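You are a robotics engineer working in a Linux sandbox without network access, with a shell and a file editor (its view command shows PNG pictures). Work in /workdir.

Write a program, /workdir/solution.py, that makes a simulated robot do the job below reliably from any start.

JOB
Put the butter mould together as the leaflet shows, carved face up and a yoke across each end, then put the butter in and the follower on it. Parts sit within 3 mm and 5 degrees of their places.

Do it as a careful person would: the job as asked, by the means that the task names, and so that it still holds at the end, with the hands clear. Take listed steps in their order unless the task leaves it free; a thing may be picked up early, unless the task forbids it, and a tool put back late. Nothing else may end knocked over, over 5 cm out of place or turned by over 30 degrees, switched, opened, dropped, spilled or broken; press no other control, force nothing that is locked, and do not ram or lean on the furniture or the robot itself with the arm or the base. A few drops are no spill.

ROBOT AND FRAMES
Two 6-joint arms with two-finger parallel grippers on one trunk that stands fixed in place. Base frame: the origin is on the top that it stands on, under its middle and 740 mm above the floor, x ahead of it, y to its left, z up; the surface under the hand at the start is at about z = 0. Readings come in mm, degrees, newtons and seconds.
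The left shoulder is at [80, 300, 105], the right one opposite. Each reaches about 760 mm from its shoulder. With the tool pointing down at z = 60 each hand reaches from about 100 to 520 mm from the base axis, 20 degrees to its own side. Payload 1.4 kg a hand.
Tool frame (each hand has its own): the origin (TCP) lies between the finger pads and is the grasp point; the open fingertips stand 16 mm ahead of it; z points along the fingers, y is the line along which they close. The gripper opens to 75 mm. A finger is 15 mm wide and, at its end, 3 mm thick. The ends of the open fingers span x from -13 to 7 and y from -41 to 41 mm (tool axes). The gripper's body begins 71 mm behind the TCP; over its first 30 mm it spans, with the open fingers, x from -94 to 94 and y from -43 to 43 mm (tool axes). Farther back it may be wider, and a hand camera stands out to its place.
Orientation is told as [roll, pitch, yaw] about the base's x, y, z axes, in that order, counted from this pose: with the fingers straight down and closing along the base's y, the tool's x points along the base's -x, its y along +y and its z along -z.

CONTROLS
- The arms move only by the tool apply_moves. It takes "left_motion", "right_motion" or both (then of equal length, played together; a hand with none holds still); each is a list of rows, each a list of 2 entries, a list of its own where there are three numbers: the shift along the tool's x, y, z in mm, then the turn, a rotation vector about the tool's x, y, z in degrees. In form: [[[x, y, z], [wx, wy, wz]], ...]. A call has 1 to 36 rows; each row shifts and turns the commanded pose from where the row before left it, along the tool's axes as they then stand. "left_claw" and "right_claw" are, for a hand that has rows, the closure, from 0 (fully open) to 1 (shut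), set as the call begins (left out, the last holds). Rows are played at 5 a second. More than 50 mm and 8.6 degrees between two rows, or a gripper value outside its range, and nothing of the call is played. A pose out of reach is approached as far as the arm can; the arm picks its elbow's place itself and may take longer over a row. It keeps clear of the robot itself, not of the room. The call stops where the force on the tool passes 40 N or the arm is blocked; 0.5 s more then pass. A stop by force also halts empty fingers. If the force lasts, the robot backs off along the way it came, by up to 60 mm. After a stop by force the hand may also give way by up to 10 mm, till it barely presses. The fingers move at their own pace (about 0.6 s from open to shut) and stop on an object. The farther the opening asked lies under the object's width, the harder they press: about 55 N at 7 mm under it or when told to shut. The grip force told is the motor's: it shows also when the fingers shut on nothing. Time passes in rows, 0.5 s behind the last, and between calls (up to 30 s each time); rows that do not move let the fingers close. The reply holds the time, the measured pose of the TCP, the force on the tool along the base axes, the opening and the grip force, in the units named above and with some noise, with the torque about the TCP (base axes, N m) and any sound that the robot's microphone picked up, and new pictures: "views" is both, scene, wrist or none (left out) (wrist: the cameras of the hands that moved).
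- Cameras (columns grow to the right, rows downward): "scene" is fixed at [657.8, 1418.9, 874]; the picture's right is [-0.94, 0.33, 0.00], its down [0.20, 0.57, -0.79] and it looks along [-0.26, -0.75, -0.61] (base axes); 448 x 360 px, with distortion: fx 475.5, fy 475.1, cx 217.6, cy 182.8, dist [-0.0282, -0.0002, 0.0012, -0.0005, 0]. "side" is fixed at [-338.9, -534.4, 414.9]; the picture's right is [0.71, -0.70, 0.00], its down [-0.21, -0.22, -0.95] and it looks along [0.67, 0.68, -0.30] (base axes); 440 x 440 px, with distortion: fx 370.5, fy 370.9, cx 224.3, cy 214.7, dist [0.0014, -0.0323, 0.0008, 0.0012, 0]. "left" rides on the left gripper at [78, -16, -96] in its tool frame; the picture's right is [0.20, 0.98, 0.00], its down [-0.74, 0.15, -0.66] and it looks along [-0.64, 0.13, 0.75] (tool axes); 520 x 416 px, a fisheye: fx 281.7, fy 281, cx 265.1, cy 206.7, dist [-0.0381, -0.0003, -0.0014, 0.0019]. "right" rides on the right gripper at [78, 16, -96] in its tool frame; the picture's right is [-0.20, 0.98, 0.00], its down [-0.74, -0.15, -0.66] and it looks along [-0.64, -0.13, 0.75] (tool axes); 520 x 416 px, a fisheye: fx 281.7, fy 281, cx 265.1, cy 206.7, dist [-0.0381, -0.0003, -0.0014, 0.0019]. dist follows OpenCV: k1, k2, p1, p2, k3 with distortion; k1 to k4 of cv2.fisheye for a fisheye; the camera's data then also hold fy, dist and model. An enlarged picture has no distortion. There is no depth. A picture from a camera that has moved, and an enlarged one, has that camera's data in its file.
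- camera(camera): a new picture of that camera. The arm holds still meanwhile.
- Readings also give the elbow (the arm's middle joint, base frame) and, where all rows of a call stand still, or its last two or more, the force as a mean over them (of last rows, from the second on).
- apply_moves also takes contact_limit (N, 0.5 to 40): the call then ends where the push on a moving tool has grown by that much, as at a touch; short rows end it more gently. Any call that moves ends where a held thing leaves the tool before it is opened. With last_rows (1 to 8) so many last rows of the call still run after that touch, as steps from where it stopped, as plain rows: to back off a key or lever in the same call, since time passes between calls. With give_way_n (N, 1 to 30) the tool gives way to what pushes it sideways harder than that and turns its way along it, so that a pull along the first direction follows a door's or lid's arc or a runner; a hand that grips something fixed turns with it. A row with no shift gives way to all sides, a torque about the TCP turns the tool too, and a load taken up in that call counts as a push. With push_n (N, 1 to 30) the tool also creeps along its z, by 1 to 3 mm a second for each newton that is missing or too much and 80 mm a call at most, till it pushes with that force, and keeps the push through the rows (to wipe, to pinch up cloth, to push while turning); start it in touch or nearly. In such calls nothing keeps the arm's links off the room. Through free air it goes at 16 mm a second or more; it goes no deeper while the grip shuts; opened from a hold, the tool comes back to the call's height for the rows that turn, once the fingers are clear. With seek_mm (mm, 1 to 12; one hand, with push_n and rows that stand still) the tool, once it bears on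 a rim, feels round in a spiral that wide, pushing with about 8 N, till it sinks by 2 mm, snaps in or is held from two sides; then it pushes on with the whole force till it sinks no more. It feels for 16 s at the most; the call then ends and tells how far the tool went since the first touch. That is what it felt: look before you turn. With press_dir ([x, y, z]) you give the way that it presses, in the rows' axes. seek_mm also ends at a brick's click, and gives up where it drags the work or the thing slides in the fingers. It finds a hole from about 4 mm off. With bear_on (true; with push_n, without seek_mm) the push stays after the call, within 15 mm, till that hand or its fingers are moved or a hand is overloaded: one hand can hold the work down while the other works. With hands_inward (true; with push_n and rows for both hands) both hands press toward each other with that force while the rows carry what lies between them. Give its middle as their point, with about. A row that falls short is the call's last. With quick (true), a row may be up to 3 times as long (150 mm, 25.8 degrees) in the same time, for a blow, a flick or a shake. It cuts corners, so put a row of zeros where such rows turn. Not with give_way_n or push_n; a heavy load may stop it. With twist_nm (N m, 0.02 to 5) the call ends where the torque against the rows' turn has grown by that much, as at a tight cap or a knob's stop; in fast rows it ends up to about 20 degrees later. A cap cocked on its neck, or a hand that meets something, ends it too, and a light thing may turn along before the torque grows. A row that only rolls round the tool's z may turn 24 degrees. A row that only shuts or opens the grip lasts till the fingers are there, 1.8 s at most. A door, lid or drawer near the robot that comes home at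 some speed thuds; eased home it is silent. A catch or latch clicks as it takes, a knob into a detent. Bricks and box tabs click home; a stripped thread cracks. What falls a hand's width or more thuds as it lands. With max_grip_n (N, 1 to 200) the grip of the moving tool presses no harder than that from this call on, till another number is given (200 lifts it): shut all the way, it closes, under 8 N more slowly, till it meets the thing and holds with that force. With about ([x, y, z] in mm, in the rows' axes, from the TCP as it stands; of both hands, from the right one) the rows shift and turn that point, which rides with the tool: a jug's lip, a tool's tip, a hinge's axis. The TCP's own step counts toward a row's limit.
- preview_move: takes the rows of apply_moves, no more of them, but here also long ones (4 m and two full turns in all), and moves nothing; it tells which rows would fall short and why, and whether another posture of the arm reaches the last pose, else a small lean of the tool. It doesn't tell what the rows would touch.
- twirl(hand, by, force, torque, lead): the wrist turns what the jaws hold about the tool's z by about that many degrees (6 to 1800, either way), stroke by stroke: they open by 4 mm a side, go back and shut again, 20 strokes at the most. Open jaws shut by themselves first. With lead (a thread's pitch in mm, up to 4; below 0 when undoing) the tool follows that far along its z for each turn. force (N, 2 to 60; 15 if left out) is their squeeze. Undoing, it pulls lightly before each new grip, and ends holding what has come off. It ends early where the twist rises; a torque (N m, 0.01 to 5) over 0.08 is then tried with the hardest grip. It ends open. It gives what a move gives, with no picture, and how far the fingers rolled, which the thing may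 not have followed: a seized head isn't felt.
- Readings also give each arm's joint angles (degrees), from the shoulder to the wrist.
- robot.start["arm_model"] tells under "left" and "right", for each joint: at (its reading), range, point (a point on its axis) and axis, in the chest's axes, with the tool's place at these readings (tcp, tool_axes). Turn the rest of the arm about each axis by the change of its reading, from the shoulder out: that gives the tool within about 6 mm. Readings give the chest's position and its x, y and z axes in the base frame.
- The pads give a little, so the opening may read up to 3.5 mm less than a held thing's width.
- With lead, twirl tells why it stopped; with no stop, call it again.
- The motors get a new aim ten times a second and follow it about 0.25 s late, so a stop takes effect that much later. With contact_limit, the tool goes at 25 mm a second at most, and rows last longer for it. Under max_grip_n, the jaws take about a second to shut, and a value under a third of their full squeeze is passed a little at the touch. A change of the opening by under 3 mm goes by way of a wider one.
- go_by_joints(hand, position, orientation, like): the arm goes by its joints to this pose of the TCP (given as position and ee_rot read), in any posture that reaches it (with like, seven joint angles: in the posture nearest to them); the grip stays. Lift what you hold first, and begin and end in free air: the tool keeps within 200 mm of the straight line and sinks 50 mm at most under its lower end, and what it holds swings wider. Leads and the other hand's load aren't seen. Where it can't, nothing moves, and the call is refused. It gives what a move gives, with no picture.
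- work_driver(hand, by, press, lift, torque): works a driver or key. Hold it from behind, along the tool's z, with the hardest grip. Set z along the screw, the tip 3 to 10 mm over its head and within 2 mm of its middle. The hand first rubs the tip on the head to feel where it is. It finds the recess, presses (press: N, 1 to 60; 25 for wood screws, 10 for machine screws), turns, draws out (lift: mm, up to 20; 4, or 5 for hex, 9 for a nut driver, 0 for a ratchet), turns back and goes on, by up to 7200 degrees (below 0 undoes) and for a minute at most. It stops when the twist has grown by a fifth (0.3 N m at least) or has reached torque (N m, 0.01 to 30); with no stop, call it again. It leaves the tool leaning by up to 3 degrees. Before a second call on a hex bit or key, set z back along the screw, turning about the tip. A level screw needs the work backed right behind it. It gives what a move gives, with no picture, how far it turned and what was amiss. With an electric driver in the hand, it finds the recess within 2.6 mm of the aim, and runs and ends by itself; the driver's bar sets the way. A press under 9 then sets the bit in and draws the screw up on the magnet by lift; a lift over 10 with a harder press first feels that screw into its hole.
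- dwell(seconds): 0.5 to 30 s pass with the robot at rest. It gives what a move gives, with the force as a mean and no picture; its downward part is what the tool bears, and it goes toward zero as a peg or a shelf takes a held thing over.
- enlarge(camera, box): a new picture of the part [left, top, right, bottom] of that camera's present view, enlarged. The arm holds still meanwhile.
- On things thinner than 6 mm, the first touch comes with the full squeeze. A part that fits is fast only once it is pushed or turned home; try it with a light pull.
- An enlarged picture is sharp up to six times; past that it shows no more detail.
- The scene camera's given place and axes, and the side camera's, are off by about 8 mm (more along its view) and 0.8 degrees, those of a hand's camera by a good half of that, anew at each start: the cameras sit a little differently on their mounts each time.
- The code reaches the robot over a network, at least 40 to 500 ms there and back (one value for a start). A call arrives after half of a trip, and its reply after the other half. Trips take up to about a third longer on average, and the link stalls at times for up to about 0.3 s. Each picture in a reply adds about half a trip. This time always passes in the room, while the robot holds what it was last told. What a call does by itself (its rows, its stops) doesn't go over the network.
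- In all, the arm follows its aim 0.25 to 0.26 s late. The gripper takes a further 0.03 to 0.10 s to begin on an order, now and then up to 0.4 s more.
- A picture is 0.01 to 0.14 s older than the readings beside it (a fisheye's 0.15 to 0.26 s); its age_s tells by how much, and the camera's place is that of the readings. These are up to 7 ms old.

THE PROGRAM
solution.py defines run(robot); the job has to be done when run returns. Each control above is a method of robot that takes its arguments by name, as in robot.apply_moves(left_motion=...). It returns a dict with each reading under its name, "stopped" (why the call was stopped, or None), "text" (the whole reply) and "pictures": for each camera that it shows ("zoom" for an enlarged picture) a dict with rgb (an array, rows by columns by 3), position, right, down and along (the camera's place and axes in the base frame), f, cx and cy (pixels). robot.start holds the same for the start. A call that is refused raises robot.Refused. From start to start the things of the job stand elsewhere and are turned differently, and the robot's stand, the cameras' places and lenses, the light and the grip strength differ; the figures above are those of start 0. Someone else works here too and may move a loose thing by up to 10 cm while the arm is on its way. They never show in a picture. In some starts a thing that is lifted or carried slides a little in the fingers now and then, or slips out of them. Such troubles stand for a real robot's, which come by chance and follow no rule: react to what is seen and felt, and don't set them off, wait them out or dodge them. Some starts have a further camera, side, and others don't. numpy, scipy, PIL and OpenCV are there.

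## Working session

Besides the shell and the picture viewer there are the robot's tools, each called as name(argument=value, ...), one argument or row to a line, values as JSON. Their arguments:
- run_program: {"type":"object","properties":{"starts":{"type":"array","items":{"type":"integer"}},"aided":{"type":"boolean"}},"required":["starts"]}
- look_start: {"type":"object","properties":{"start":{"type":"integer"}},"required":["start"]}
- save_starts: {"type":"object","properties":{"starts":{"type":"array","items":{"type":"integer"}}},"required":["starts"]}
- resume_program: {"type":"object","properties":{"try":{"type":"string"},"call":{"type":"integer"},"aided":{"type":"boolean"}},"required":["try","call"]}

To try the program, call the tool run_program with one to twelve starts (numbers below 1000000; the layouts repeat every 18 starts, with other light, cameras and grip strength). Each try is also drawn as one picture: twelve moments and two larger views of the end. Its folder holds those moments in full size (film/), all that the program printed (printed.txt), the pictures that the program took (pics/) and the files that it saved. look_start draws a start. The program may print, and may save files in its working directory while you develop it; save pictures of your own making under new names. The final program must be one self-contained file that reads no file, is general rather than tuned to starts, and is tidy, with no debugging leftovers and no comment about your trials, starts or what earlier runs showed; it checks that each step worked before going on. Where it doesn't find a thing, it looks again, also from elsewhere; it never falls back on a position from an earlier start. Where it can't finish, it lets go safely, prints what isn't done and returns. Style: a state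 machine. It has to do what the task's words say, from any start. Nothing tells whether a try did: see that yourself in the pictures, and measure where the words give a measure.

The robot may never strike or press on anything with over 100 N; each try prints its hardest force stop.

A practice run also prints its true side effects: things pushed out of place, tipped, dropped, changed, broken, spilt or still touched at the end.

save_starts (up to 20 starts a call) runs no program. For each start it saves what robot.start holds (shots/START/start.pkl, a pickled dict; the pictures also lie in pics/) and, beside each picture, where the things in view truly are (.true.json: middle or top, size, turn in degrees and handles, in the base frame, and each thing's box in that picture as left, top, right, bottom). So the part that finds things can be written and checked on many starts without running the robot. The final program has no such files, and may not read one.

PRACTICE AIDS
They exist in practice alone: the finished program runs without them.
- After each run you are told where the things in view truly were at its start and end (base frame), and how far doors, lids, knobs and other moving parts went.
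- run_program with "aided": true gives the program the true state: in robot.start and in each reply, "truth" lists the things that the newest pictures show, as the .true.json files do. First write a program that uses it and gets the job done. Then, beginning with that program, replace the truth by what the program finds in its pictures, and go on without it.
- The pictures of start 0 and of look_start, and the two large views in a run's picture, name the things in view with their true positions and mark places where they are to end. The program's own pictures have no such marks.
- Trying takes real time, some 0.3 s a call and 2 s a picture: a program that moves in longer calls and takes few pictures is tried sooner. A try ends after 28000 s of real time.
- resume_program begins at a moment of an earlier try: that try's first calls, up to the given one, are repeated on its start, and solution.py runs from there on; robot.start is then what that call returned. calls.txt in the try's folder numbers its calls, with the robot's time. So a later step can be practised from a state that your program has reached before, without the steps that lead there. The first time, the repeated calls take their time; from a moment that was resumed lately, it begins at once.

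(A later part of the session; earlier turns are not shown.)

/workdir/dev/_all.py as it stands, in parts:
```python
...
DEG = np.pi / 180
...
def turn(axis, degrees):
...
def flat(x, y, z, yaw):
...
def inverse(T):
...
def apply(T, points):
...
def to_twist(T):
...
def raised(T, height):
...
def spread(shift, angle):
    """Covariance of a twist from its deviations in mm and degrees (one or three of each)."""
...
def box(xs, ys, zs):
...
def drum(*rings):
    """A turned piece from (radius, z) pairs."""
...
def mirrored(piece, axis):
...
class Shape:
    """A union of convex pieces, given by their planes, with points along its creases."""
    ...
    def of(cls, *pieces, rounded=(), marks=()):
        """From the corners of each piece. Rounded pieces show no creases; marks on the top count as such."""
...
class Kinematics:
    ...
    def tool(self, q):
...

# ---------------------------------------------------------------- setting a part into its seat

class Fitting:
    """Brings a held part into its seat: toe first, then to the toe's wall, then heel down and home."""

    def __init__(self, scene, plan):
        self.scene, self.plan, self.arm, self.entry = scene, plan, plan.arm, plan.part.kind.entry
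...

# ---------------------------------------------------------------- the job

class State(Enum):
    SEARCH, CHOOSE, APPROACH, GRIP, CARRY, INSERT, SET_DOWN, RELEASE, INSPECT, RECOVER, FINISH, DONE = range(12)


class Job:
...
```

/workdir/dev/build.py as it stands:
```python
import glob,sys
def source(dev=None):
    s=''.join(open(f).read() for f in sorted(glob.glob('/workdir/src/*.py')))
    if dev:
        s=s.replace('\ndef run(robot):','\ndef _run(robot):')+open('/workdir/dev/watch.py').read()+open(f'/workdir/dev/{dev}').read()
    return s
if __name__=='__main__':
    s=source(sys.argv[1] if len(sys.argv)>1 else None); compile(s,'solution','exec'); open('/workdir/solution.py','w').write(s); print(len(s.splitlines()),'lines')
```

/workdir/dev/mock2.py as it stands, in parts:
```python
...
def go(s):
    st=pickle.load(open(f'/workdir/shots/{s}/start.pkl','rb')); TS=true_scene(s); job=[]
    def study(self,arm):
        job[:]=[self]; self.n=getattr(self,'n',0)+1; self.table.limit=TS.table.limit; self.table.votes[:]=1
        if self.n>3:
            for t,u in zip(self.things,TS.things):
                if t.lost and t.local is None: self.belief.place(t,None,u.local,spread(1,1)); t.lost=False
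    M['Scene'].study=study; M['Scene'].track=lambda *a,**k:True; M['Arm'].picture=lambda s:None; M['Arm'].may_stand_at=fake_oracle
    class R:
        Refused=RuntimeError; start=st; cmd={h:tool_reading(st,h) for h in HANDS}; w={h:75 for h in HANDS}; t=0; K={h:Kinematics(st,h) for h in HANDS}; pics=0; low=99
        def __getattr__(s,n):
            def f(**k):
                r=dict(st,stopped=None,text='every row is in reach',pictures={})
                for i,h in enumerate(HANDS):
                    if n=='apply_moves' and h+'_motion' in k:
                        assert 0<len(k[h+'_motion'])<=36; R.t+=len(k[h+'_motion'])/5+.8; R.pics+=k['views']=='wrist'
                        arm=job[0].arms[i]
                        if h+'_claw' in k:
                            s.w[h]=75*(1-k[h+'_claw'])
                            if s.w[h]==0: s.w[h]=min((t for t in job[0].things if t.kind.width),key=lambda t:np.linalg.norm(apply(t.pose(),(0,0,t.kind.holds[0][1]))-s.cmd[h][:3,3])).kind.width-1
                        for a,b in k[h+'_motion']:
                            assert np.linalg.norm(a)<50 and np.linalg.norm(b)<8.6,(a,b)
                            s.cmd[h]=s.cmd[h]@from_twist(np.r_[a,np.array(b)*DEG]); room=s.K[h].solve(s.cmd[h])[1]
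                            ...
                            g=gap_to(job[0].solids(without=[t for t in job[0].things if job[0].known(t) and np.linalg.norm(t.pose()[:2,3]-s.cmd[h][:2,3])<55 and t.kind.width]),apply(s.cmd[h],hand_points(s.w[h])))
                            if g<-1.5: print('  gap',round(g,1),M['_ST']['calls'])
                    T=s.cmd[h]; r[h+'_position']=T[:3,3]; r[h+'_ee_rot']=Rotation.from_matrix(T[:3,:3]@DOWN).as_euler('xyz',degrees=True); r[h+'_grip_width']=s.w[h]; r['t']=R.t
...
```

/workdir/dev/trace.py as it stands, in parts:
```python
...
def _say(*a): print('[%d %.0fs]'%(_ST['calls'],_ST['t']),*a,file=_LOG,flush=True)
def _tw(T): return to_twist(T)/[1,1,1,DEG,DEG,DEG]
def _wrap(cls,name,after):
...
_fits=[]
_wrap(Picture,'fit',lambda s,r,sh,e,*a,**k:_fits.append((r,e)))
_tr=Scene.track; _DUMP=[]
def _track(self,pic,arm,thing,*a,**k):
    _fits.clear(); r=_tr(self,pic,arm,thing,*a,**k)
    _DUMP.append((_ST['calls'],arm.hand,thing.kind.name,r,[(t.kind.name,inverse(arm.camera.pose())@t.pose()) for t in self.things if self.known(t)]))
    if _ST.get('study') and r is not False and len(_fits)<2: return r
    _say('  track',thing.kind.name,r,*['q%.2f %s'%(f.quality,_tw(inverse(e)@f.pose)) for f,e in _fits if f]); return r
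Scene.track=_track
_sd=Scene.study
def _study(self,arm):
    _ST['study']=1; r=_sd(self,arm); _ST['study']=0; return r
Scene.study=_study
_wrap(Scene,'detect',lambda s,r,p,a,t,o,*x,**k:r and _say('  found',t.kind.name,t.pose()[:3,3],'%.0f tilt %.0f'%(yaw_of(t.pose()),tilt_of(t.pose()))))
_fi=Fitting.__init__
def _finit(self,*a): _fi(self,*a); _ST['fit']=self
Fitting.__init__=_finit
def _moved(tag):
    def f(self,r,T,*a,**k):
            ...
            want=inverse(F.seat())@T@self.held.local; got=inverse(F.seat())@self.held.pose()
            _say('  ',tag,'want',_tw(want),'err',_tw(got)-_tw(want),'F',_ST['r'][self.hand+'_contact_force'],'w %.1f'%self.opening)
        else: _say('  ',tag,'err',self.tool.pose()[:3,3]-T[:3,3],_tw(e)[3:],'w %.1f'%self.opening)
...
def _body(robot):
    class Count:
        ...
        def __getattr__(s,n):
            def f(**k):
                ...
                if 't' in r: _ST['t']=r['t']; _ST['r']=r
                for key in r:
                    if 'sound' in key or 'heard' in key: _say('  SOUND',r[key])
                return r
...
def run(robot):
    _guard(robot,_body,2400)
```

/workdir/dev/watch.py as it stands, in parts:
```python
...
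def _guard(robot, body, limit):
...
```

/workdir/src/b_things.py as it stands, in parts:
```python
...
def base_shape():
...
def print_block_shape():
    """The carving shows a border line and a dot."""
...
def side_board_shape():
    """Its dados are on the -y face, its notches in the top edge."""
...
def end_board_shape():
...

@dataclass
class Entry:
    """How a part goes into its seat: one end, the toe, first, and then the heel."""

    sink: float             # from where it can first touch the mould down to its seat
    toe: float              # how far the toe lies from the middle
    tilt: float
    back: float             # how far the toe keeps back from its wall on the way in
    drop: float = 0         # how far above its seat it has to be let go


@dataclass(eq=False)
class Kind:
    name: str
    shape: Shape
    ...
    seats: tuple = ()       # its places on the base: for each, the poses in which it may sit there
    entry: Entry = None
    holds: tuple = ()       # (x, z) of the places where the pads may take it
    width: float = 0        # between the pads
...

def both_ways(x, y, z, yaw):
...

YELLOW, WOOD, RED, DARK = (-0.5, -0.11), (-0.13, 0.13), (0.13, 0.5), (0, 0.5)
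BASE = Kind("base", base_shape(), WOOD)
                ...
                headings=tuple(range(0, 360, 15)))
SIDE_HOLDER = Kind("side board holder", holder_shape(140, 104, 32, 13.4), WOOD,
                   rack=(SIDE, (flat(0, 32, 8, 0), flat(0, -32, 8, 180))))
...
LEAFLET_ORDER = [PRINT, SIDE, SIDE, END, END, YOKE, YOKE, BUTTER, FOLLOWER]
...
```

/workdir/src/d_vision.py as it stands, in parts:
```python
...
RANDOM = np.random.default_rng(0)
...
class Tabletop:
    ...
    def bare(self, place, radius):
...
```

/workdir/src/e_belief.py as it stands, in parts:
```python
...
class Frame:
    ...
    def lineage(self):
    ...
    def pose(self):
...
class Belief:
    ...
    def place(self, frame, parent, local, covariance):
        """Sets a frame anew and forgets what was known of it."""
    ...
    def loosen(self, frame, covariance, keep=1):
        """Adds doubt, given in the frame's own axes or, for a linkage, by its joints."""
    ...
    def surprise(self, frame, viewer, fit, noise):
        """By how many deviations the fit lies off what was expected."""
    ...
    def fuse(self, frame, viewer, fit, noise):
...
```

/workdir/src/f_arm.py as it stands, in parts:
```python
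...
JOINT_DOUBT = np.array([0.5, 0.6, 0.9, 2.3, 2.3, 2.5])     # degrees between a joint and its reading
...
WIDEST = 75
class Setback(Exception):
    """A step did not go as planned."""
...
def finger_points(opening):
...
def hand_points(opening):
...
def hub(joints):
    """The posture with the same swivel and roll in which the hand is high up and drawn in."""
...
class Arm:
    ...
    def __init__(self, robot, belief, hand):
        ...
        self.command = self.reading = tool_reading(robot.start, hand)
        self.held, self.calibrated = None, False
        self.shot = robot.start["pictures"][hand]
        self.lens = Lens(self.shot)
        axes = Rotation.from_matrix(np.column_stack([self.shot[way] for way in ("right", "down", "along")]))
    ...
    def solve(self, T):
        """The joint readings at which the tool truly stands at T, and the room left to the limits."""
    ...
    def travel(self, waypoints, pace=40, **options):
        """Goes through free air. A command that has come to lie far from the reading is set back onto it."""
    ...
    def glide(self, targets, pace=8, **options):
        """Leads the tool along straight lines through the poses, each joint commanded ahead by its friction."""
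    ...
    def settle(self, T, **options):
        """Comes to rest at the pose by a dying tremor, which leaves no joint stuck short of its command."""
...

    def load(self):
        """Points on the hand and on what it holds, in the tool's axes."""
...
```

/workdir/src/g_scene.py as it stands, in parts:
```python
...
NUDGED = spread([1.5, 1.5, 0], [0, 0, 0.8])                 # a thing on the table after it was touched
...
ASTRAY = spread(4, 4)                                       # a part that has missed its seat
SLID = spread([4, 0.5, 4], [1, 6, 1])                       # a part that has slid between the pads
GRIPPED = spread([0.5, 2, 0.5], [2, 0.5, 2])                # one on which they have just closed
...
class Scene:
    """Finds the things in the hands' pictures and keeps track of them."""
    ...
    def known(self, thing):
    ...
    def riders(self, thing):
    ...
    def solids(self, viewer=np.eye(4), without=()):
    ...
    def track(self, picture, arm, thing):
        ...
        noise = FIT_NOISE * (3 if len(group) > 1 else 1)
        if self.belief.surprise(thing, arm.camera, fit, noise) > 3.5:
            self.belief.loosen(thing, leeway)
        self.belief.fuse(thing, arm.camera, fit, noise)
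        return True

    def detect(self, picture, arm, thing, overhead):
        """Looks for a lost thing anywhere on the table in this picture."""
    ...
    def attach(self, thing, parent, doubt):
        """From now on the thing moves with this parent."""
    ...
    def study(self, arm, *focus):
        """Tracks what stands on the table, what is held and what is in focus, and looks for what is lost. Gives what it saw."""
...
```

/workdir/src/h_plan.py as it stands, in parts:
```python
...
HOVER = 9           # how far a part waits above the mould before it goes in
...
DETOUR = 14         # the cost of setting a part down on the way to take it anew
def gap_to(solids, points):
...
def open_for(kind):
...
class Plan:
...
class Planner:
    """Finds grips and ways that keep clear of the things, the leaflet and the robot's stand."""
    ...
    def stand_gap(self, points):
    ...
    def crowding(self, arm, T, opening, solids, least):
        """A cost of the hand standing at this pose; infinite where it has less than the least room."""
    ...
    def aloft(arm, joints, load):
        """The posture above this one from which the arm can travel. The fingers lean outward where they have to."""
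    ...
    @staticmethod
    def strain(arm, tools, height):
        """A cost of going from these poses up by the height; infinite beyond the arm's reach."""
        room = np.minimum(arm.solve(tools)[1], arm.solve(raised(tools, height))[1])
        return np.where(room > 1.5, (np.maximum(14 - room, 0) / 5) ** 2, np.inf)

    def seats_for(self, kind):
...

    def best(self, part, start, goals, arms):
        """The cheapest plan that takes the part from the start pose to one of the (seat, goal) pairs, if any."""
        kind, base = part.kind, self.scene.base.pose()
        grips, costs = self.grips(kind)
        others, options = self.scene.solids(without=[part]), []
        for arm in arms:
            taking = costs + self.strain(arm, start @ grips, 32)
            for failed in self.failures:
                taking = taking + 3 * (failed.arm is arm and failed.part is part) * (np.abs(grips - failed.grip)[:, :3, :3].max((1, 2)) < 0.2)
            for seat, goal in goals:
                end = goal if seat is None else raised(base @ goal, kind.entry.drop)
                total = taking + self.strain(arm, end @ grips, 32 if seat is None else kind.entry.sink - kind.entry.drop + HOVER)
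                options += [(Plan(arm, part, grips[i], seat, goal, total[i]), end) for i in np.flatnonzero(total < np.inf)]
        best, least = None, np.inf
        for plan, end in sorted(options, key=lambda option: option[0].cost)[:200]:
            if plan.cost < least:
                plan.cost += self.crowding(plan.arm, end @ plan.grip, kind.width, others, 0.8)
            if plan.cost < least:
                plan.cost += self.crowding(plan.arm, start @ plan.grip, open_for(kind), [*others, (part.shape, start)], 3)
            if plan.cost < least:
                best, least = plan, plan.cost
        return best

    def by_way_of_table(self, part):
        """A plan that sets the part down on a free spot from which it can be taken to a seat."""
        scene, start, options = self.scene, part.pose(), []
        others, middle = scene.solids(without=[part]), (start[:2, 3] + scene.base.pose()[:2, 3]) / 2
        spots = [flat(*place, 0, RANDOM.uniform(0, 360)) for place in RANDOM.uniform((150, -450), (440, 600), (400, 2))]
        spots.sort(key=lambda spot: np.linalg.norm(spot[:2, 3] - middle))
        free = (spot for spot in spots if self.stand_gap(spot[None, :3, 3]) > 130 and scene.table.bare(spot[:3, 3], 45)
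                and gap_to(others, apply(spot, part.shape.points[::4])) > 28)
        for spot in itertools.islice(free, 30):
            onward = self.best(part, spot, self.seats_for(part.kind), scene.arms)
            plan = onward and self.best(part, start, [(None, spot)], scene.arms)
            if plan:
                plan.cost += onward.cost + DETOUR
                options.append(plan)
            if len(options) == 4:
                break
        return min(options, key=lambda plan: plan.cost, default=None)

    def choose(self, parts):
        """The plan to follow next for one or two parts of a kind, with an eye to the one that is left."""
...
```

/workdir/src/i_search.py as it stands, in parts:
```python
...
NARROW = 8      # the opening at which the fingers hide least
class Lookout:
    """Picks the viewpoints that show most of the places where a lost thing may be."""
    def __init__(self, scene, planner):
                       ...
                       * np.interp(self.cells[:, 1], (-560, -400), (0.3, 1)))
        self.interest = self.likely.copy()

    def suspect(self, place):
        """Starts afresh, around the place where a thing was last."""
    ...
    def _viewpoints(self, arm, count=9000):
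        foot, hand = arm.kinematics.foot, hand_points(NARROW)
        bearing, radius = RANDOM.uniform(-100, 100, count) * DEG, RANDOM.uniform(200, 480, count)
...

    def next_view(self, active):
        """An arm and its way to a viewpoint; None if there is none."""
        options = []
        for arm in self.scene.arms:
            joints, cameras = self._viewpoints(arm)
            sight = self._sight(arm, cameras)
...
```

```bash
cd /workdir; python3 - <<'EOF'
s=open('src/b_things.py').read()
a=s.index('@dataclass\nclass Entry'); b=s.index('@dataclass(eq=False)')
s=s[:a]+'''@dataclass
class Lead:
    """How a part finds its opening along one of its axes: tilted, with one edge first, which is then pushed to its wall."""

    rim: float              # how high the part is above its seat when that edge reaches the opening
    half: float             # how far the edge lies from the middle
    tilt: float
    back: float             # how far the edge keeps from its wall on the way in
    push: float             # how far beyond the wall it is then led
    level: float = 0        # how high the edge lies on the part
    outward: int = 0        # 1 or -1 where it has to be the outer or the inner edge


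'''+s[b:]
s=s.replace("    entry: Entry = None\n","    leads: tuple = ()       # along its length and across it\n    drop: float = 0         # how far above its seat it has to be let go\n")
a=s.index('YELLOW, WOOD, RED'); b=s.index('SIDE_HOLDER = ')
s=s[:a]+'''YELLOW, WOOD, RED, DARK = (-0.5, -0.11), (-0.17, 0.13), (0.13, 0.5), (0, 0.5)
BASE = Kind("base", base_shape(), (-0.13, 0.3))
PRINT = Kind("print block", print_block_shape(), RED, seats=(both_ways(0, 0, 16, 0),),
             leads=(Lead(6, 30, 3, 3, 3.5), Lead(6, 12.2, 6, 3, 3.5)), holds=((0, 15), (20, 15), (-20, 15)), width=49)
SIDE = Kind("side board", side_board_shape(), WOOD, seats=((flat(0, 31, 12, 0),), (flat(0, -31, 12, 180),)),
            leads=(Lead(10, 90, 1.5, 3, 4), Lead(10, 6, 10, 3.5, 3.5, outward=-1)),
            holds=tuple((x, 52) for x in (0, 20, -20, 36, -36)), width=12)
END = Kind("end board", end_board_shape(), WOOD, seats=(both_ways(55.1, 0, 22, 90), both_ways(-55.1, 0, 22, 90)),
           leads=(Lead(57, 29.5, 5, 2, 2), Lead(57, 5, 10, 2.5, 3)), holds=((0, 54), (0, 60), (0, 65)), width=10)
YOKE = Kind("yoke", Shape.of(box((-51, 51), (-7, 7), (15, 32)), *mirrored(box((38.5, 51), (-7, 7), (0, 15)), X)), DARK,
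            seats=(both_ways(74.2, 0, 56.5, 90), both_ways(-74.2, 0, 56.5, 90)),
            leads=(Lead(22.5, 38.5, 4, -2.5, -1.5), Lead(7.5, 7, 9, 2.5, 3, level=15, outward=1)),
            holds=((0, 29), (24, 31), (-24, 31), (44, 31), (-44, 31)), width=14)
BUTTER = Kind("butter", Shape.of(box((-48, 48), (-23.5, 23.5), (0, 36))), YELLOW, seats=(both_ways(0, 0, 35, 0),),
              leads=(Lead(59, 48, 2, 1, 0.5), Lead(44, 23.5, 4, 1.5, 1)), drop=20.5, holds=((0, 32),), width=47, squeeze=14)
FOLLOWER = Kind("follower", Shape.of(box((-49, 49), (-24.5, 24.5), (0, 12)),
                                     rounded=[drum((12, 12), (9, 26)), drum((13, 26), (14, 30), (14, 39), (10, 42))]),
                WOOD, seats=(both_ways(0, 0, 71, 0),), leads=(Lead(23, 49, 3, 2.5, 2), Lead(8, 24.5, 4, 2.5, 2.5)),
                holds=((0, 32),), width=28, headings=tuple(range(0, 360, 15)))
'''+s[b:]
open('src/b_things.py','w').write(s)

s=open('src/g_scene.py').read()
s=s.replace('''        if self.belief.surprise(thing, arm.camera, fit, noise) > 3.5:
            self.belief.loosen(thing, leeway)
''','''        for frame, doubt in ((thing, leeway), (arm.linkage, np.diag(JOINT_DOUBT ** 2) / 4)):
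            if self.belief.surprise(thing, arm.camera, fit, noise) > 3.5:
                self.belief.loosen(frame, doubt)
''')
s=s.replace('''        self.belief.fuse(thing, arm.camera, fit, noise)
        return True
''','''        self.belief.fuse(thing, arm.camera, fit, noise)
        arm.landmarks += thing.kind in (BASE, SIDE_HOLDER) and in_view > 0.3
        return True
''')
open('src/g_scene.py','w').write(s)
s=open('src/f_arm.py').read()
s=s.replace("        self.held, self.calibrated = None, False\n","        self.held, self.calibrated = None, False\n        self.landmarks = 0      # how often its camera has measured a large thing\n")
open('src/f_arm.py','w').write(s)

s=open('src/h_plan.py').read()
a=s.index('    def best(self'); b=s.index('    def choose(self')
s=s[:a]+'''    def best(self, part, start, goals, arms):
        """The cheapest plan that takes the part to one of the (seat, goal) pairs, if any. Without a start it is in the hand."""
        kind, held = part.kind, start is None
        grips, costs = (inverse(part.local)[None], np.zeros(1)) if held else self.grips(kind)
        others, options = self.scene.solids(without=[part]), []
        for arm in arms:
            taking = costs if held else costs + self.strain(arm, start @ grips, 32)
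            for failed in self.failures:
                taking = taking + 3 * (failed.arm is arm and failed.part is part) * (np.abs(grips - failed.grip)[:, :3, :3].max((1, 2)) < 0.2)
            for seat, goal in goals:
                end = goal if seat is None else raised(self.scene.base.pose() @ goal, kind.drop)
                total = taking + self.strain(arm, end @ grips, 32 if seat is None else kind.leads[0].rim - kind.drop + HOVER, held)
                options += [(Plan(arm, part, grips[i], seat, goal, total[i]), end) for i in np.flatnonzero(total < np.inf)]
        best, least = None, np.inf
        for plan, end in sorted(options, key=lambda option: option[0].cost)[:200]:
            if plan.cost < least:
                plan.cost += self.crowding(plan.arm, end @ plan.grip, kind.width, others, -1.5 if held else 0.8)
            if plan.cost < least and not held:
                plan.cost += self.crowding(plan.arm, start @ plan.grip, open_for(kind), [*others, (part.shape, start)], 3)
            if plan.cost < least:
                best, least = plan, plan.cost
        return best

    def free_spots(self, part):
        """Poses on the bare table for the part, the nearest to its way to the mould first."""
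        scene = self.scene
        others, middle = scene.solids(without=[part]), (part.pose()[:2, 3] + scene.base.pose()[:2, 3]) / 2
        spots = [flat(*place, 0, RANDOM.uniform(0, 360)) for place in RANDOM.uniform((150, -450), (440, 600), (400, 2))]
        spots.sort(key=lambda spot: np.linalg.norm(spot[:2, 3] - middle))
        return (spot for spot in spots if self.stand_gap(spot[None, :3, 3]) > 130 and scene.table.bare(spot[:3, 3], 45)
                and gap_to(others, apply(spot, part.shape.points[::4])) > 28)

    def to_table(self, arm):
        """A plan that sets down what the arm holds."""
        plans = (self.best(arm.held, None, [(None, spot)], [arm]) for spot in self.free_spots(arm.held))
        return min(itertools.islice(filter(None, plans), 3), key=lambda plan: plan.cost, default=None)

    def by_way_of_table(self, part):
        """A plan that sets the part down on a free spot from which it can be taken to a seat."""
        options = []
        for spot in itertools.islice(self.free_spots(part), 30):
            onward = self.best(part, spot, self.seats_for(part.kind), self.scene.arms)
            plan = onward and self.best(part, part.pose(), [(None, spot)], self.scene.arms)
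            if plan:
                plan.cost += onward.cost + DETOUR
                options.append(plan)
            if len(options) == 4:
                break
        return min(options, key=lambda plan: plan.cost, default=None)

'''+s[b:]
s=s.replace('''    def strain(arm, tools, height):''','''    def strain(arm, tools, height, lenient=False):''').replace("np.where(room > 1.5, (np","np.where(room > (-1 if lenient else 1.5), (np")
open('src/h_plan.py','w').write(s)

s=open('src/i_search.py').read()
s=s.replace("foot, hand = arm.kinematics.foot, hand_points(NARROW)","foot, hand = arm.kinematics.foot, arm.load() if arm.held else hand_points(NARROW)")
s=s.replace('''    def next_view(self, active):''','''    def next_view(self, arms, active):''').replace('''        for arm in self.scene.arms:
            joints, cameras''','''        for arm in arms:
            joints, cameras''')
open('src/i_search.py','w').write(s)
EOF
cat > src/j_job.py <<'EOF'


# ---------------------------------------------------------------- setting a part into its seat

class Fitting:
    """Brings a held part into its seat. A corner goes in first and feels for the walls, and then the part is righted."""

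    def __init__(self, scene, plan):
        self.scene, self.plan, self.arm, self.kind = scene, plan, plan.arm, plan.part.kind
        outward = np.sign(plan.goal[:2, 3] @ plan.goal[:2, :2])
        corners = itertools.product(*([way * lead.outward] if lead.outward else [1, -1] for way, lead in zip(outward, self.kind.leads)))
        self.corner = max(corners, key=lambda corner: self.arm.solve(self.waiting(corner))[1])

    def seat(self):
        return self.scene.base.pose() @ self.plan.goal

    def aim(self, height, shifts=(0, 0), tilts=(0, 0), corner=None):
        """The tool's pose with the leading corner so high above its seat and so far beyond its walls."""
        corner = corner or self.corner
        part = self.seat() @ pose((*np.multiply(corner, shifts), height))
        for axis, way, lead, tilt in zip((X, Y), corner, self.kind.leads, tilts):
            edge = pose(way * lead.half * axis + lead.level * Z)
            part = part @ edge @ turn(np.cross(Z, axis), way * tilt) @ inverse(edge)
        return part @ inverse(self.plan.part.local)

    def waiting(self, corner=None):
        along, across = self.kind.leads
        return self.aim(along.rim + HOVER, (-along.back, -across.back), (along.tilt, across.tilt), corner)

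    def height(self):
        return (inverse(self.seat()) @ self.plan.part.pose())[2, 3]

    def lower(self, height):
        """Goes straight down, and gives up where the part is held up."""
        for level in np.linspace(self.height(), height, 2 + int(abs(self.height() - height) / 10))[1:]:
            self.arm.glide([self.aim(level)], 3)
            if self.height() > max(level + 3.5, 2.2):
                raise Setback(f"the {self.kind.name} did not go in")

    def run(self):
        along, across = self.kind.leads
        first, second = along.rim - BITE, across.rim - BITE
        tilted, rolled = (along.tilt, across.tilt), (0, across.tilt)
        self.arm.glide([self.aim(first, (-along.back, -across.back), tilted)], 3)
        self.arm.glide([self.aim(first, (along.push, -across.back), tilted), self.aim(first, (along.push, -across.back), rolled)], 1.5)
        push = along.push / 2 if first == second else 0
        self.arm.glide([self.aim(second, (push, -across.back), rolled)], 3)
        self.arm.glide([self.aim(second, (push, across.push), rolled)], 1.5)
        self.arm.glide([self.aim(second, (push, across.push)), self.aim(second - 2, (push / 2, across.push / 2))], 2.5)
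        self.lower(self.kind.drop or -2.5)


# ---------------------------------------------------------------- the job

class State(Enum):
    SEARCH, CHOOSE, CALIBRATE, APPROACH, GRIP, CARRY, INSERT, SET_DOWN, RELEASE, INSPECT, RECOVER, FINISH, DONE = range(13)


class Job:
    """Each state is a method that does one step, checks it and names the next state."""

    def __init__(self, robot):
        self.robot, self.scene = robot, Scene(robot)
        self.planner = Planner(self.scene)
        self.lookout = Lookout(self.scene, self.planner)
        self.arm, self.plan, self.origin = self.scene.arms[0], None, None
        self.looks = 0          # in the present search
        self.attempts = 0       # with the present grip
        self.setbacks = 0       # since a part last went into its place
        for arm in self.scene.arms:
            self.scene.study(arm)

    def run(self):
        state = State.SEARCH
        for _ in range(600):
            try:
                state = getattr(self, state.name.lower())()
            except (Setback, self.robot.Refused) as trouble:
                print(f"{state.name.lower()}: {trouble}")
                self.setbacks += 1
                state = State.DONE if state is State.FINISH else State.RECOVER if self.setbacks < PATIENCE + 4 else State.FINISH
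            if state is State.DONE:
                return
        self.finish()

    # ------------------------------------------------------------ helpers

    def go(self, arm, joints, **options):
        way = self.planner.way(arm, joints, arm.load())
        if way is None:
            raise Setback(f"there is no clear way for the {arm.hand} arm")
        arm.travel(way, **options)

    def park(self, arm):
        rest = hub(np.array([55 * np.sign(arm.kinematics.foot[1]) * arm.kinematics.signs[0], 0, 0, 0, 0, 0]))
        if np.abs(arm.joints - rest).max() > 5:
            self.go(arm, rest)

    def use(self, arm):
        self.arm = arm
        for other in self.scene.arms:
            if other is not arm:
                self.park(other)

    def look_around(self, arms):
        view = self.lookout.next_view(arms, self.arm)
        if view:
            self.use(view[0])
            self.arm.travel(view[1], opening=None if self.arm.held else NARROW, look=True)
            self.scene.study(self.arm)

    def waiting_parts(self):
        """The parts of the kind that the leaflet has next."""
        for kind in LEAFLET_ORDER:
            parts = [thing for thing in self.scene.things if thing.kind is kind and thing.seat is None]
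            if parts:
                return parts
        return []

    def missing(self, thing):
        """Notes that a thing, or what it stands in, is not where it was."""
        gone = next(link for link in thing.lineage() if isinstance(link, Thing))
        gone.lost, self.looks = True, 0
        self.lookout.suspect(gone.pose()[:3, 3])
        return State.SEARCH

    def check_hold(self):
        """Looks how the part sits in the hand, and gives all that was seen."""
        arm, part = self.arm, self.arm.held
        seen = self.scene.study(arm)
        if not arm.clasps(part) or part not in seen:
            self.scene.belief.loosen(part, SLID)
            raise Setback(f"the {part.kind.name} is not in the hand as it should be")
        return seen

    # ------------------------------------------------------------ states

    def search(self):
        lost = [thing for thing in self.scene.things if thing.lost]
        needed = any(not thing.kind.rack or self.scene.riders(thing) for thing in lost)
        if lost and self.looks < (24 if needed else 3):
            self.looks += 1
            self.look_around([self.arm] if self.arm.held and self.looks < 6 else self.scene.arms)
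            return State.SEARCH
        return State.CARRY if self.plan and self.plan.arm.held else State.CHOOSE

    def choose(self):
        self.plan, self.attempts, parts = None, 0, self.waiting_parts()
        if not parts or self.setbacks >= PATIENCE:
            return State.FINISH
        name, parts = parts[0].kind.name, [part for part in parts if self.scene.known(part)]
        if not parts or self.scene.base.lost:
            self.looks, self.setbacks = 0, self.setbacks + PATIENCE // 3
            self.lookout.begin()
            raise Setback(f"the {'base' if parts else name} has not been found")
        self.plan = self.planner.choose(parts)
        if self.plan is None:
            self.lookout.suspect(parts[0].pose()[:3, 3])
            self.look_around(self.scene.arms)
            raise Setback(f"there is no way to take the {name} to its place")
        return State.CALIBRATE

    def calibrate(self):
        """An arm whose camera has seen little is not known well enough to grip. It takes a look at the base first."""
        arm = self.plan.arm
        self.lookout.suspect(self.scene.base.pose()[:3, 3])
        for _ in range(3):
            if arm.landmarks < 2:
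                self.look_around([arm])
        return State.APPROACH

    def approach(self):
        arm, part, scene = self.plan.arm, self.plan.part, self.scene
        self.use(arm)
        before = part.pose()
        above = self.planner.aloft(arm, arm.solve(before @ self.plan.grip)[0], hand_points(WIDEST))
        self.go(arm, above, opening=open_for(part.kind), look=True)
        scene.study(arm)
        for thing in (part, scene.base):
            if not scene.known(thing):
                return self.missing(thing)
        if np.linalg.norm(part.pose()[:3, 3] - before[:3, 3]) > 20:
            return State.CHOOSE
        self.plan = self.planner.best(part, part.pose(), [(self.plan.seat, self.plan.goal)], [arm])
        return State.GRIP if self.plan else State.CHOOSE

    def grip(self):
        arm, part, scene, kind = self.arm, self.plan.part, self.scene, self.plan.part.kind
        lift = part.shape.high[2] + 8 - apply(self.plan.grip, finger_points(kind.width))[:, 2].min()
        before = part.pose()
        arm.travel([arm.solve(raised(before @ self.plan.grip, lift))[0]], 25, look=True)
        if part.parent:
            scene.belief.loosen(part, spread([2, 0, 0], [1, 0, 0]))
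        if part not in scene.study(arm, part):
            return self.missing(part)
        if np.linalg.norm(part.pose()[:3, 3] - before[:3, 3]) > 10:
            return State.CHOOSE
        taking = part.pose() @ self.plan.grip
        arm.glide([raised(taking, lift - 3), taking], 7)
        arm.grip(0, kind.squeeze)
        if not arm.clasps(part):
            raise Setback(f"the fingers did not close on the {kind.name}")
        self.origin = part.parent, part.local
        if part.parent:
            scene.belief.loosen(part.parent, NUDGED)
        scene.attach(part, arm.tool, GRIPPED)
        arm.held = part
        arm.glide([raised(arm.tool.pose(), 24)], 7)
        return State.CARRY

    def carry(self):
        arm, part, scene = self.plan.arm, self.plan.part, self.scene
        self.use(arm)
        if self.plan.seat is None or self.attempts > 4 or self.setbacks >= PATIENCE or scene.base.lost:
            return State.SET_DOWN
        plan = (self.planner.best(part, None, [(self.plan.seat, self.plan.goal)], [arm])
                or self.planner.best(part, None, self.planner.seats_for(part.kind), [arm]))
        if plan is None:
            return State.SET_DOWN
        self.plan, before = plan, Fitting(scene, plan).waiting()
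        self.go(arm, self.planner.aloft(arm, arm.solve(before)[0], arm.load()), look=True)
        if scene.base not in self.check_hold():
            return self.missing(scene.base)
        if np.linalg.norm(Fitting(scene, plan).waiting()[:3, 3] - before[:3, 3]) > 30:
            return State.CARRY
        return State.INSERT

    def insert(self):
        arm, scene = self.arm, self.scene
        fitting = Fitting(scene, self.plan)
        arm.travel([arm.solve(raised(fitting.waiting(), 4))[0]], 25, look=True)
        if scene.base not in self.check_hold():
            raise Setback("the base is not where it was")
        arm.settle(fitting.waiting())
        try:
            fitting.run()
        finally:
            scene.belief.loosen(scene.base, NUDGED)
            scene.belief.loosen(self.plan.part, SLID / 25)
        return State.RELEASE

    def set_down(self):
        arm, part = self.arm, self.plan.part
        if self.plan.seat is not None or self.attempts:
            self.planner.failures.append(self.plan)
            plan = self.planner.to_table(arm)
            if plan is None:
                raise Setback(f"there is no free spot for the {part.kind.name}")
            self.plan = plan
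        self.go(arm, arm.solve(raised(self.plan.goal, 20) @ inverse(part.local))[0], look=True)
        self.scene.study(arm)
        arm.glide([raised(self.plan.goal, -2) @ inverse(part.local)], 4)
        return State.RELEASE

    def release(self):
        arm, part, scene = self.arm, self.plan.part, self.scene
        tips = apply(arm.tool.pose(), finger_points(arm.opening))[:, 2].min()
        top = apply(part.pose(), part.shape.corners)[:, 2].max()
        arm.glide([arm.tool.pose()])
        arm.held = None
        if self.plan.seat is None:
            scene.attach(part, None, spread([2, 2, 1], [0.5, 0.5, 2]))
        else:
            scene.belief.place(part, scene.base, self.plan.goal, spread(1, 1))
        arm.grip(part.kind.width + (5 if part.kind is YOKE else 14))
        arm.glide([raised(arm.tool.pose(), top - tips + 8)], 7)
        return State.CHOOSE if self.plan.seat is None else State.INSPECT

    def inspect(self):
        arm, part, scene = self.arm, self.plan.part, self.scene
        arm.travel([self.planner.aloft(arm, arm.solve(raised(arm.tool.pose(), 15))[0], arm.load())], opening=WIDEST, look=True)
        seen = scene.study(arm, part)
        error = to_twist(inverse(self.plan.goal) @ part.local)
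        if part not in seen or np.linalg.norm(error[:3]) > 3 or np.linalg.norm(error[3:]) > 5 * DEG:
            print(f"the {part.kind.name} does not sit in its place")
        part.seat, self.setbacks = self.plan.seat, 0
        return State.SEARCH

    def recover(self):
        arm = self.arm
        self.attempts += 1
        if arm.held and arm.clasps(arm.held):
            low = apply(arm.held.pose(), arm.held.shape.corners)[:, 2].min()
            if self.plan.seat is not None and np.linalg.norm((self.scene.base.pose() @ self.plan.goal - arm.held.pose())[:2, 3]) < 25:
                arm.glide([raised(arm.tool.pose(), max(self.plan.goal[2, 3] + arm.held.kind.leads[0].rim + HOVER - low, 0))], 7)
            return State.CARRY
        if arm.held:
            part, arm.held = arm.held, None
            self.scene.attach(part, None, ASTRAY)
            return self.missing(part)
        if self.plan:
            self.planner.failures.append(self.plan)
        arm.grip(min(arm.opening + 20, WIDEST))
        arm.travel([self.planner.aloft(arm, arm.joints, arm.load())], 15)
        return State.SEARCH

    def finish(self):
        left = [thing.kind.name for thing in self.scene.things if thing.kind.seats and thing.seat is None]
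        print("Not in place: " + ", ".join(left) if left else "The mould is together, with the butter and the follower in it.")
        for arm in self.scene.arms:
            self.park(arm)
        return State.DONE


def run(robot):
    Job(robot).run()
EOF
python3 - <<'EOF'
s=open('/workdir/src/j_job.py').read()
s=s.replace('''# ---------------------------------------------------------------- setting a part into its seat

''','''# ---------------------------------------------------------------- setting a part into its seat

BITE = 3.5      # how far below the rim the leading corner is led, so that the part bears lightly on the rim


''').replace('''# ---------------------------------------------------------------- the job

''','''# ---------------------------------------------------------------- the job

PATIENCE = 14   # setbacks in a row after which the job is given up


''')
open('/workdir/src/j_job.py','w').write(s)
s=open('/workdir/src/f_arm.py').read()
s=s.replace('''    def load(self):''','''    def clasps(self, part):
        return abs(self.opening - part.kind.width + 1.5) < 3.5

    def load(self):''')
open('/workdir/src/f_arm.py','w').write(s)
s=open('/workdir/src/i_search.py').read()
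s=s.replace('''        self.interest = self.likely.copy()

''','''        self.begin()

    def begin(self):
        self.interest = self.likely.copy()

''')
open('/workdir/src/i_search.py','w').write(s)

s=open('/workdir/dev/trace.py').read()
a=s.index('_tr=Scene.track'); b=s.index("_wrap(Scene,'detect'")
s=s[:a]+'''_tr=Scene.track; _DUMP=[]
_wrap(Belief,'surprise',lambda s,r,*a:_ST.setdefault('s',r))
def _track(self,pic,arm,thing):
    _fits.clear(); _ST.pop('s',0); r=_tr(self,pic,arm,thing); su=_ST.get('s',0)
    if r is False or su>3.5 or thing.parent or (r and thing is self.base and arm.held):
        _say('  track',thing.kind.name,r,'s%.1f'%su,*['q%.2f %s'%(f.quality,_tw(inverse(e)@f.pose)) for f,e in _fits if f])
    return r
Scene.track=_track
_wrap(Scene,'study',lambda self,r,arm,*a:_DUMP.append((_ST['calls'],arm.hand,'',0,[(t.kind.name,inverse(arm.camera.pose())@t.pose()) for t in self.things if self.known(t)])))
'''+s[b:]
s=s.replace("def _finit(self,*a): _fi(self,*a); _ST['fit']=self","def _finit(self,*a): _fi(self,*a); _ST['fit']=self\n_wrap(Fitting,'waiting',lambda *a:0)")
s=s.replace("\n_wrap(Fitting,'waiting',lambda *a:0)","")
s=s.replace('''            _say('  ',tag,'want',_tw(want),'err',_tw(got)-_tw(want),'F',_ST['r'][self.hand+'_contact_force'],'w %.1f'%self.opening)''','''            L=F.kind.leads; c=np.array([F.corner[0]*L[0].half,F.corner[1]*L[1].half,L[1].level]); sg=np.array([*F.corner,1]); sr=np.array([-F.corner[1],F.corner[0],1])
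            _say('  ',tag,'want',(apply(want,c)-c)*sg,'got',(apply(got,c)-c)*sg,_tw(got)[3:]*sr,'F',np.array(_ST['r'][self.hand+'_contact_force'])@F.seat()[:3,:3]*sg)''')
s=s.replace("                for key in r:\n","                if r.get('stopped'): _say('  STOPPED',r['stopped'])\n                for key in r:\n")
s=s.replace("_guard(robot,_body,2400)","_guard(robot,_body,3600)")
open('/workdir/dev/trace.py','w').write(s)
s=open('/workdir/dev/mock2.py').read()
s=s.replace("def study(self,arm):","def study(self,arm,*focus):").replace("t.lost=False\n","t.lost=False\n        arm.landmarks+=1; return self.things\n")
open('/workdir/dev/mock2.py','w').write(s)
EOF
(timeout 550 python3 dev/mock2.py 0 1 2 3 4 5 6 7 8 > /tmp/m1.txt 2>&1 &) ; cd /workdir; timeout 550 python3 dev/mock2.py 9 10 11 12 13 14 15 16 17 2>&1 | tail -40; sleep 5; tail -40 /tmp/m1.txt
```

```text
  room -0.2 28
  room -0.2 28
  room -0.2 28
choose: there is no way to take the butter to its place
choose: there is no way to take the butter to its place
choose: there is no way to take the butter to its place
choose: there is no way to take the butter to its place
choose: there is no way to take the butter to its place
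choose: there is no way to take the butter to its place
choose: there is no way to take the butter to its place
choose: there is no way to take the butter to its place
choose: there is no way to take the butter to its place
choose: there is no way to take the butter to its place
choose: there is no way to take the butter to its place
choose: there is no way to take the butter to its place
choose: there is no way to take the butter to its place
choose: there is no way to take the butter to its place
Not in place: follower, butter
real 38 s cpu 38 s calls 188 pics 4
15 sim time 380 pics 52
choose: there is no way to take the butter to its place
choose: there is no way to take the butter to its place
choose: there is no way to take the butter to its place
choose: there is no way to take the butter to its place
choose: there is no way to take the butter to its place
choose: there is no way to take the butter to its place
choose: there is no way to take the butter to its place
choose: there is no way to take the butter to its place
choose: there is no way to take the butter to its place
choose: there is no way to take the butter to its place
choose: there is no way to take the butter to its place
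choose: there is no way to take the butter to its place
choose: there is no way to take the butter to its place
choose: there is no way to take the butter to its place
Not in place: follower, butter
real 43 s cpu 43 s calls 188 pics 4
16 sim time 391 pics 52
The mould is together, with the butter and the follower in it.
real 8 s cpu 8 s calls 181 pics 4
17 sim time 386 pics 48
3 sim time 403 pics 50
  gap -2.0 26
  gap -2.0 27
The mould is together, with the butter and the follower in it.
real 10 s cpu 9 s calls 188 pics 4
4 sim time 394 pics 50
  gap -1.5 27
The mould is together, with the butter and the follower in it.
real 10 s cpu 9 s calls 190 pics 4
5 sim time 387 pics 51
The mould is together, with the butter and the follower in it.
real 9 s cpu 8 s calls 178 pics 4
6 sim time 371 pics 47
  gap -2.1 16
  gap -2.1 17
  room -0.1 113
  room -0.1 113
  room -0.1 113
The mould is together, with the butter and the follower in it.
real 10 s cpu 9 s calls 194 pics 4
7 sim time 432 pics 51
  gap -2.3 16
  gap -2.3 17
choose: there is no way to take the butter to its place
choose: there is no way to take the butter to its place
choose: there is no way to take the butter to its place
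choose: there is no way to take the butter to its place
choose: there is no way to take the butter to its place
choose: there is no way to take the butter to its place
choose: there is no way to take the butter to its place
choose: there is no way to take the butter to its place
choose: there is no way to take the butter to its place
choose: there is no way to take the butter to its place
choose: there is no way to take the butter to its place
choose: there is no way to take the butter to its place
choose: there is no way to take the butter to its place
choose: there is no way to take the butter to its place
Not in place: follower, butter
real 49 s cpu 49 s calls 187 pics 4
8 sim time 376 pics 52
```

```bash
cd /workdir; sed -i 's/drop=20.5/drop=23.5/; s/holds=((0, 15), (20, 15), (-20, 15))/holds=((0, 16.5), (20, 16.5), (-20, 16.5))/' src/b_things.py; (timeout 550 python3 dev/mock2.py 0 1 2 3 4 5 6 7 8 > /tmp/m1.txt 2>&1 &) ; timeout 550 python3 dev/mock2.py 9 10 11 12 13 14 15 16 17 > /tmp/m2.txt 2>&1; sleep 8; cat /tmp/m1.txt /tmp/m2.txt | grep -v "^real\|^The mould" | uniq -c | tr '\n' ';' | tr -s ' '; python3 dev/build.py trace.py
```

```text
 1 0 sim time 365 pics 47; 1 gap -2.1 16; 1 gap -2.1 17; 2 gap -1.5 116; 1 gap -1.5 117; 3 gap -2.5 118; 1 gap -2.3 136; 1 gap -2.3 137; 3 gap -2.3 138; 1 1 sim time 396 pics 48; 1 gap -1.6 16; 1 gap -1.6 17; 1 2 sim time 390 pics 48; 1 gap -1.6 16; 1 gap -2.5 16; 1 gap -2.5 17; 1 3 sim time 381 pics 47; 1 gap -2.1 16; 1 gap -2.5 16; 1 gap -2.5 17; 1 4 sim time 372 pics 47; 1 gap -2.0 13; 1 gap -1.5 17; 1 5 sim time 365 pics 48; 1 6 sim time 370 pics 47; 1 gap -2.1 16; 1 gap -2.1 17; 3 room -0.1 113; 1 7 sim time 396 pics 48; 1 gap -2.2 16; 1 gap -2.2 17; 1 8 sim time 391 pics 48; 1 gap -1.7 18; 1 gap -1.7 19; 1 9 sim time 404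 pics 48; 1 10 sim time 372 pics 48; 3 room -0.2 131; 1 11 sim time 401 pics 48; 1 12 sim time 396 pics 48; 1 13 sim time 389 pics 48; 3 gap -1.5 139; 1 14 sim time 398 pics 48; 3 room -0.2 27; 1 15 sim time 406 pics 51; 1 16 sim time 402 pics 48; 1 17 sim time 390 pics 48;1665 lines
```

```bash
cd /workdir; sed -i "s/if g<-1.5: print('  gap',round(g,1),M\['_ST'\]\['calls'\])/if g<-1.5: P=apply(s.cmd[h],hand_points(s.w[h])); print('  gap',round(g,1),M['_ST']['calls'],[(t.kind.name,hand_points(s.w[h])[t.shape.distance(apply(inverse(t.pose()),P)).argmin()]) for t in job[0].things if gap_to([(t.shape,t.pose())],P)==g])/" dev/mock2.py; timeout 200 python3 dev/mock2.py 3 14 1 2>&1 | uniq; grep -A14 "INSERT print" /tmp/trace.txt | head -16; grep "plan" /tmp/trace.txt
```

```text
  gap -1.6 16 [('base', array([-6., 24., 16.]))]
  gap -2.5 16 [('base', array([-6., 24., 16.]))]
  gap -2.5 17 [('base', array([-6., 24., 16.]))]
The mould is together, with the butter and the follower in it.
real 8 s cpu 8 s calls 179 pics 4
3 sim time 381 pics 47
  gap -1.5 140 [('side board', array([ 7. , 12.2, 16. ]))]
The mould is together, with the butter and the follower in it.
real 9 s cpu 9 s calls 183 pics 4
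14 sim time 399 pics 48
  gap -2.1 16 [('base', array([ -6., -24.,  16.]))]
  gap -2.1 17 [('base', array([ -6., -24.,  16.]))]
  gap -1.5 116 [('side board', array([ 7. ,  9.2, 16. ]))]
  gap -1.5 117 [('side board', array([ 7. ,  9.2, 16. ]))]
  gap -2.5 118 [('side board', array([  7. , -12.2,  16. ]))]
  gap -2.3 136 [('side board', array([-6. ,  7.8, 16. ]))]
  gap -2.3 137 [('side board', array([-6. ,  7.8, 16. ]))]
  gap -2.3 138 [('side board', array([ -6. , -12.2,  16. ]))]
The mould is together, with the butter and the follower in it.
real 9 s cpu 9 s calls 181 pics 4
1 sim time 398 pics 48
[9 28s] == INSERT print block
[11 34s]    settle want [-3. -3. 15.] got [-3. -3. 15.] [ 6.   3.  -0.2] F [-0.3 -0.1 -0.2]
[12 36s]    glide want [-3.  -3.   2.5] got [-2.8 -3.   0.1] [ 6.   2.9 -0.2] F [-0.3 -0.1 -0.2]
[13 38s]    glide want [ 3.5 -3.   2.5] got [ 4.2 -3.7  3.1] [ 6.5 -0.5  0. ] F [-0.3 -0.1 -0.2]
[14 39s]    glide want [ 1.7 -3.   2.5] got [-1.7 -2.9  1.8] [5.5 0.5 0.2] F [-0.3 -0.1 -0.2]
[15 41s]    glide want [1.7 3.5 2.5] got [5.1 3.4 3.2] [ 6.5 -0.5 -0.4] F [-0.3 -0.1 -0.2]
[16 44s]    glide want [0.9 1.7 0.5] got [-1.8  1.6 -0.6] [-0.4  0.4  0.4] F [-0.3 -0.1 -0.2]
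[17 45s]    glide want [ 0.  -0.  -2.5] got [ 0.5 -1.5 -4.9] [ 0.5 -0.2 -0.7] F [-0.3 -0.1 -0.2]
[17 45s] == RELEASE print block
[18 46s]    glide want [ 0.5 -1.5 -4.9] got [ 0.5 -1.5 -4.9] [ 0.5 -0.2 -0.7] F [-0.3 -0.1 -0.2]
[19 47s]    grip (63,) w 63.0 N 0.0
[20 49s]    glide err [-0.  -0.   2.5] [ 0.1 -0.1  0. ] w 63.0
[20 49s] == INSPECT print block
[21 50s] sits print block [0. 0. 0. 0. 0. 0.]
[21 50s] == SEARCH 
--
[3 11s] plan print block left x 0 lean 0 seat 0 cost 0.6 [418. 327.   0.]
[21 50s] plan side board left x 0 lean 0 seat 1 cost 0.0 [351.9 545.1   8. ]
[39 91s] plan side board left x 0 lean 7 seat 0 cost 1.0 [412.1 566.9   8. ]
[57 131s] plan end board left x 0 lean 7 seat 0 cost 2.2 [359.7 237.5   8. ]
[80 175s] plan end board left x 0 lean 7 seat 1 cost 2.8 [378.3 180.5   8. ]
[103 219s] plan yoke left x 0 lean 7 seat 0 cost 1.7 [180. 221.   0.]
[122 263s] plan yoke left x 0 lean 7 seat 1 cost 2.4 [403. 400.   0.]
[140 301s] plan butter left x 0 lean 21 seat 0 cost 2.1 [393. -49.   5.]
[159 342s] plan follower left x 0 lean 42 seat 0 cost 4.1 [450. 753.   0.]
[3 13s] plan print block left x 0 lean 7 seat 0 cost 1.1 [216. 217.   0.]
[22 55s] plan side board left x 0 lean 0 seat 1 cost 0.0 [384.7 266.5   8. ]
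[40 97s] plan side board left x 0 lean 7 seat 0 cost 0.1 [321.3 275.5   8. ]
[58 139s] plan end board right x 0 lean 14 seat 0 cost 0.7 [ 284.2 -135.     8. ]
[83 192s] plan end board right x 0 lean 35 seat 1 cost 2.5 [ 299.8 -193.     8. ]
[106 235s] plan yoke right x 0 lean 7 seat 0 cost 1.9 [ 453. -139.    0.]
[124 272s] plan yoke right x -44 lean 21 seat 1 cost 6.2 [395. -26.   0.]
[143 315s] plan butter right x 0 lean 14 seat 0 cost 1.9 [ 367. -374.    7.]
[162 353s] plan follower left x 0 lean 14 seat 0 cost 0.4 [233. 426.   0.]
[3 14s] plan print block left x 0 lean 0 seat 0 cost 0.6 [250. 466.   0.]
[21 52s] plan side board left x 0 lean 7 seat 0 cost 0.3 [426.3 402.    8. ]
[39 93s] plan side board left x 0 lean 0 seat 1 cost 4.4 [485.7 426.    8. ]
[57 134s] plan end board left x 0 lean 14 seat 1 cost 0.9 [329.3  -9.    8. ]
[80 177s] plan end board left x 0 lean 35 seat 0 cost 5.2 [290.7 -55.    8. ]
[103 222s] plan yoke left x 44 lean 21 seat 1 cost 5.1 [445. -62.   0.]
[121 262s] plan yoke right x -44 lean 35 seat 0 cost 6.3 [ 422. -204.    0.]
[141 312s] plan butter left x 0 lean 28 seat 0 cost 5.7 [ 143. -172.    0.]
[161 359s] plan follower left x 0 lean 14 seat 0 cost 0.8 [187. 242.   0.]
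```

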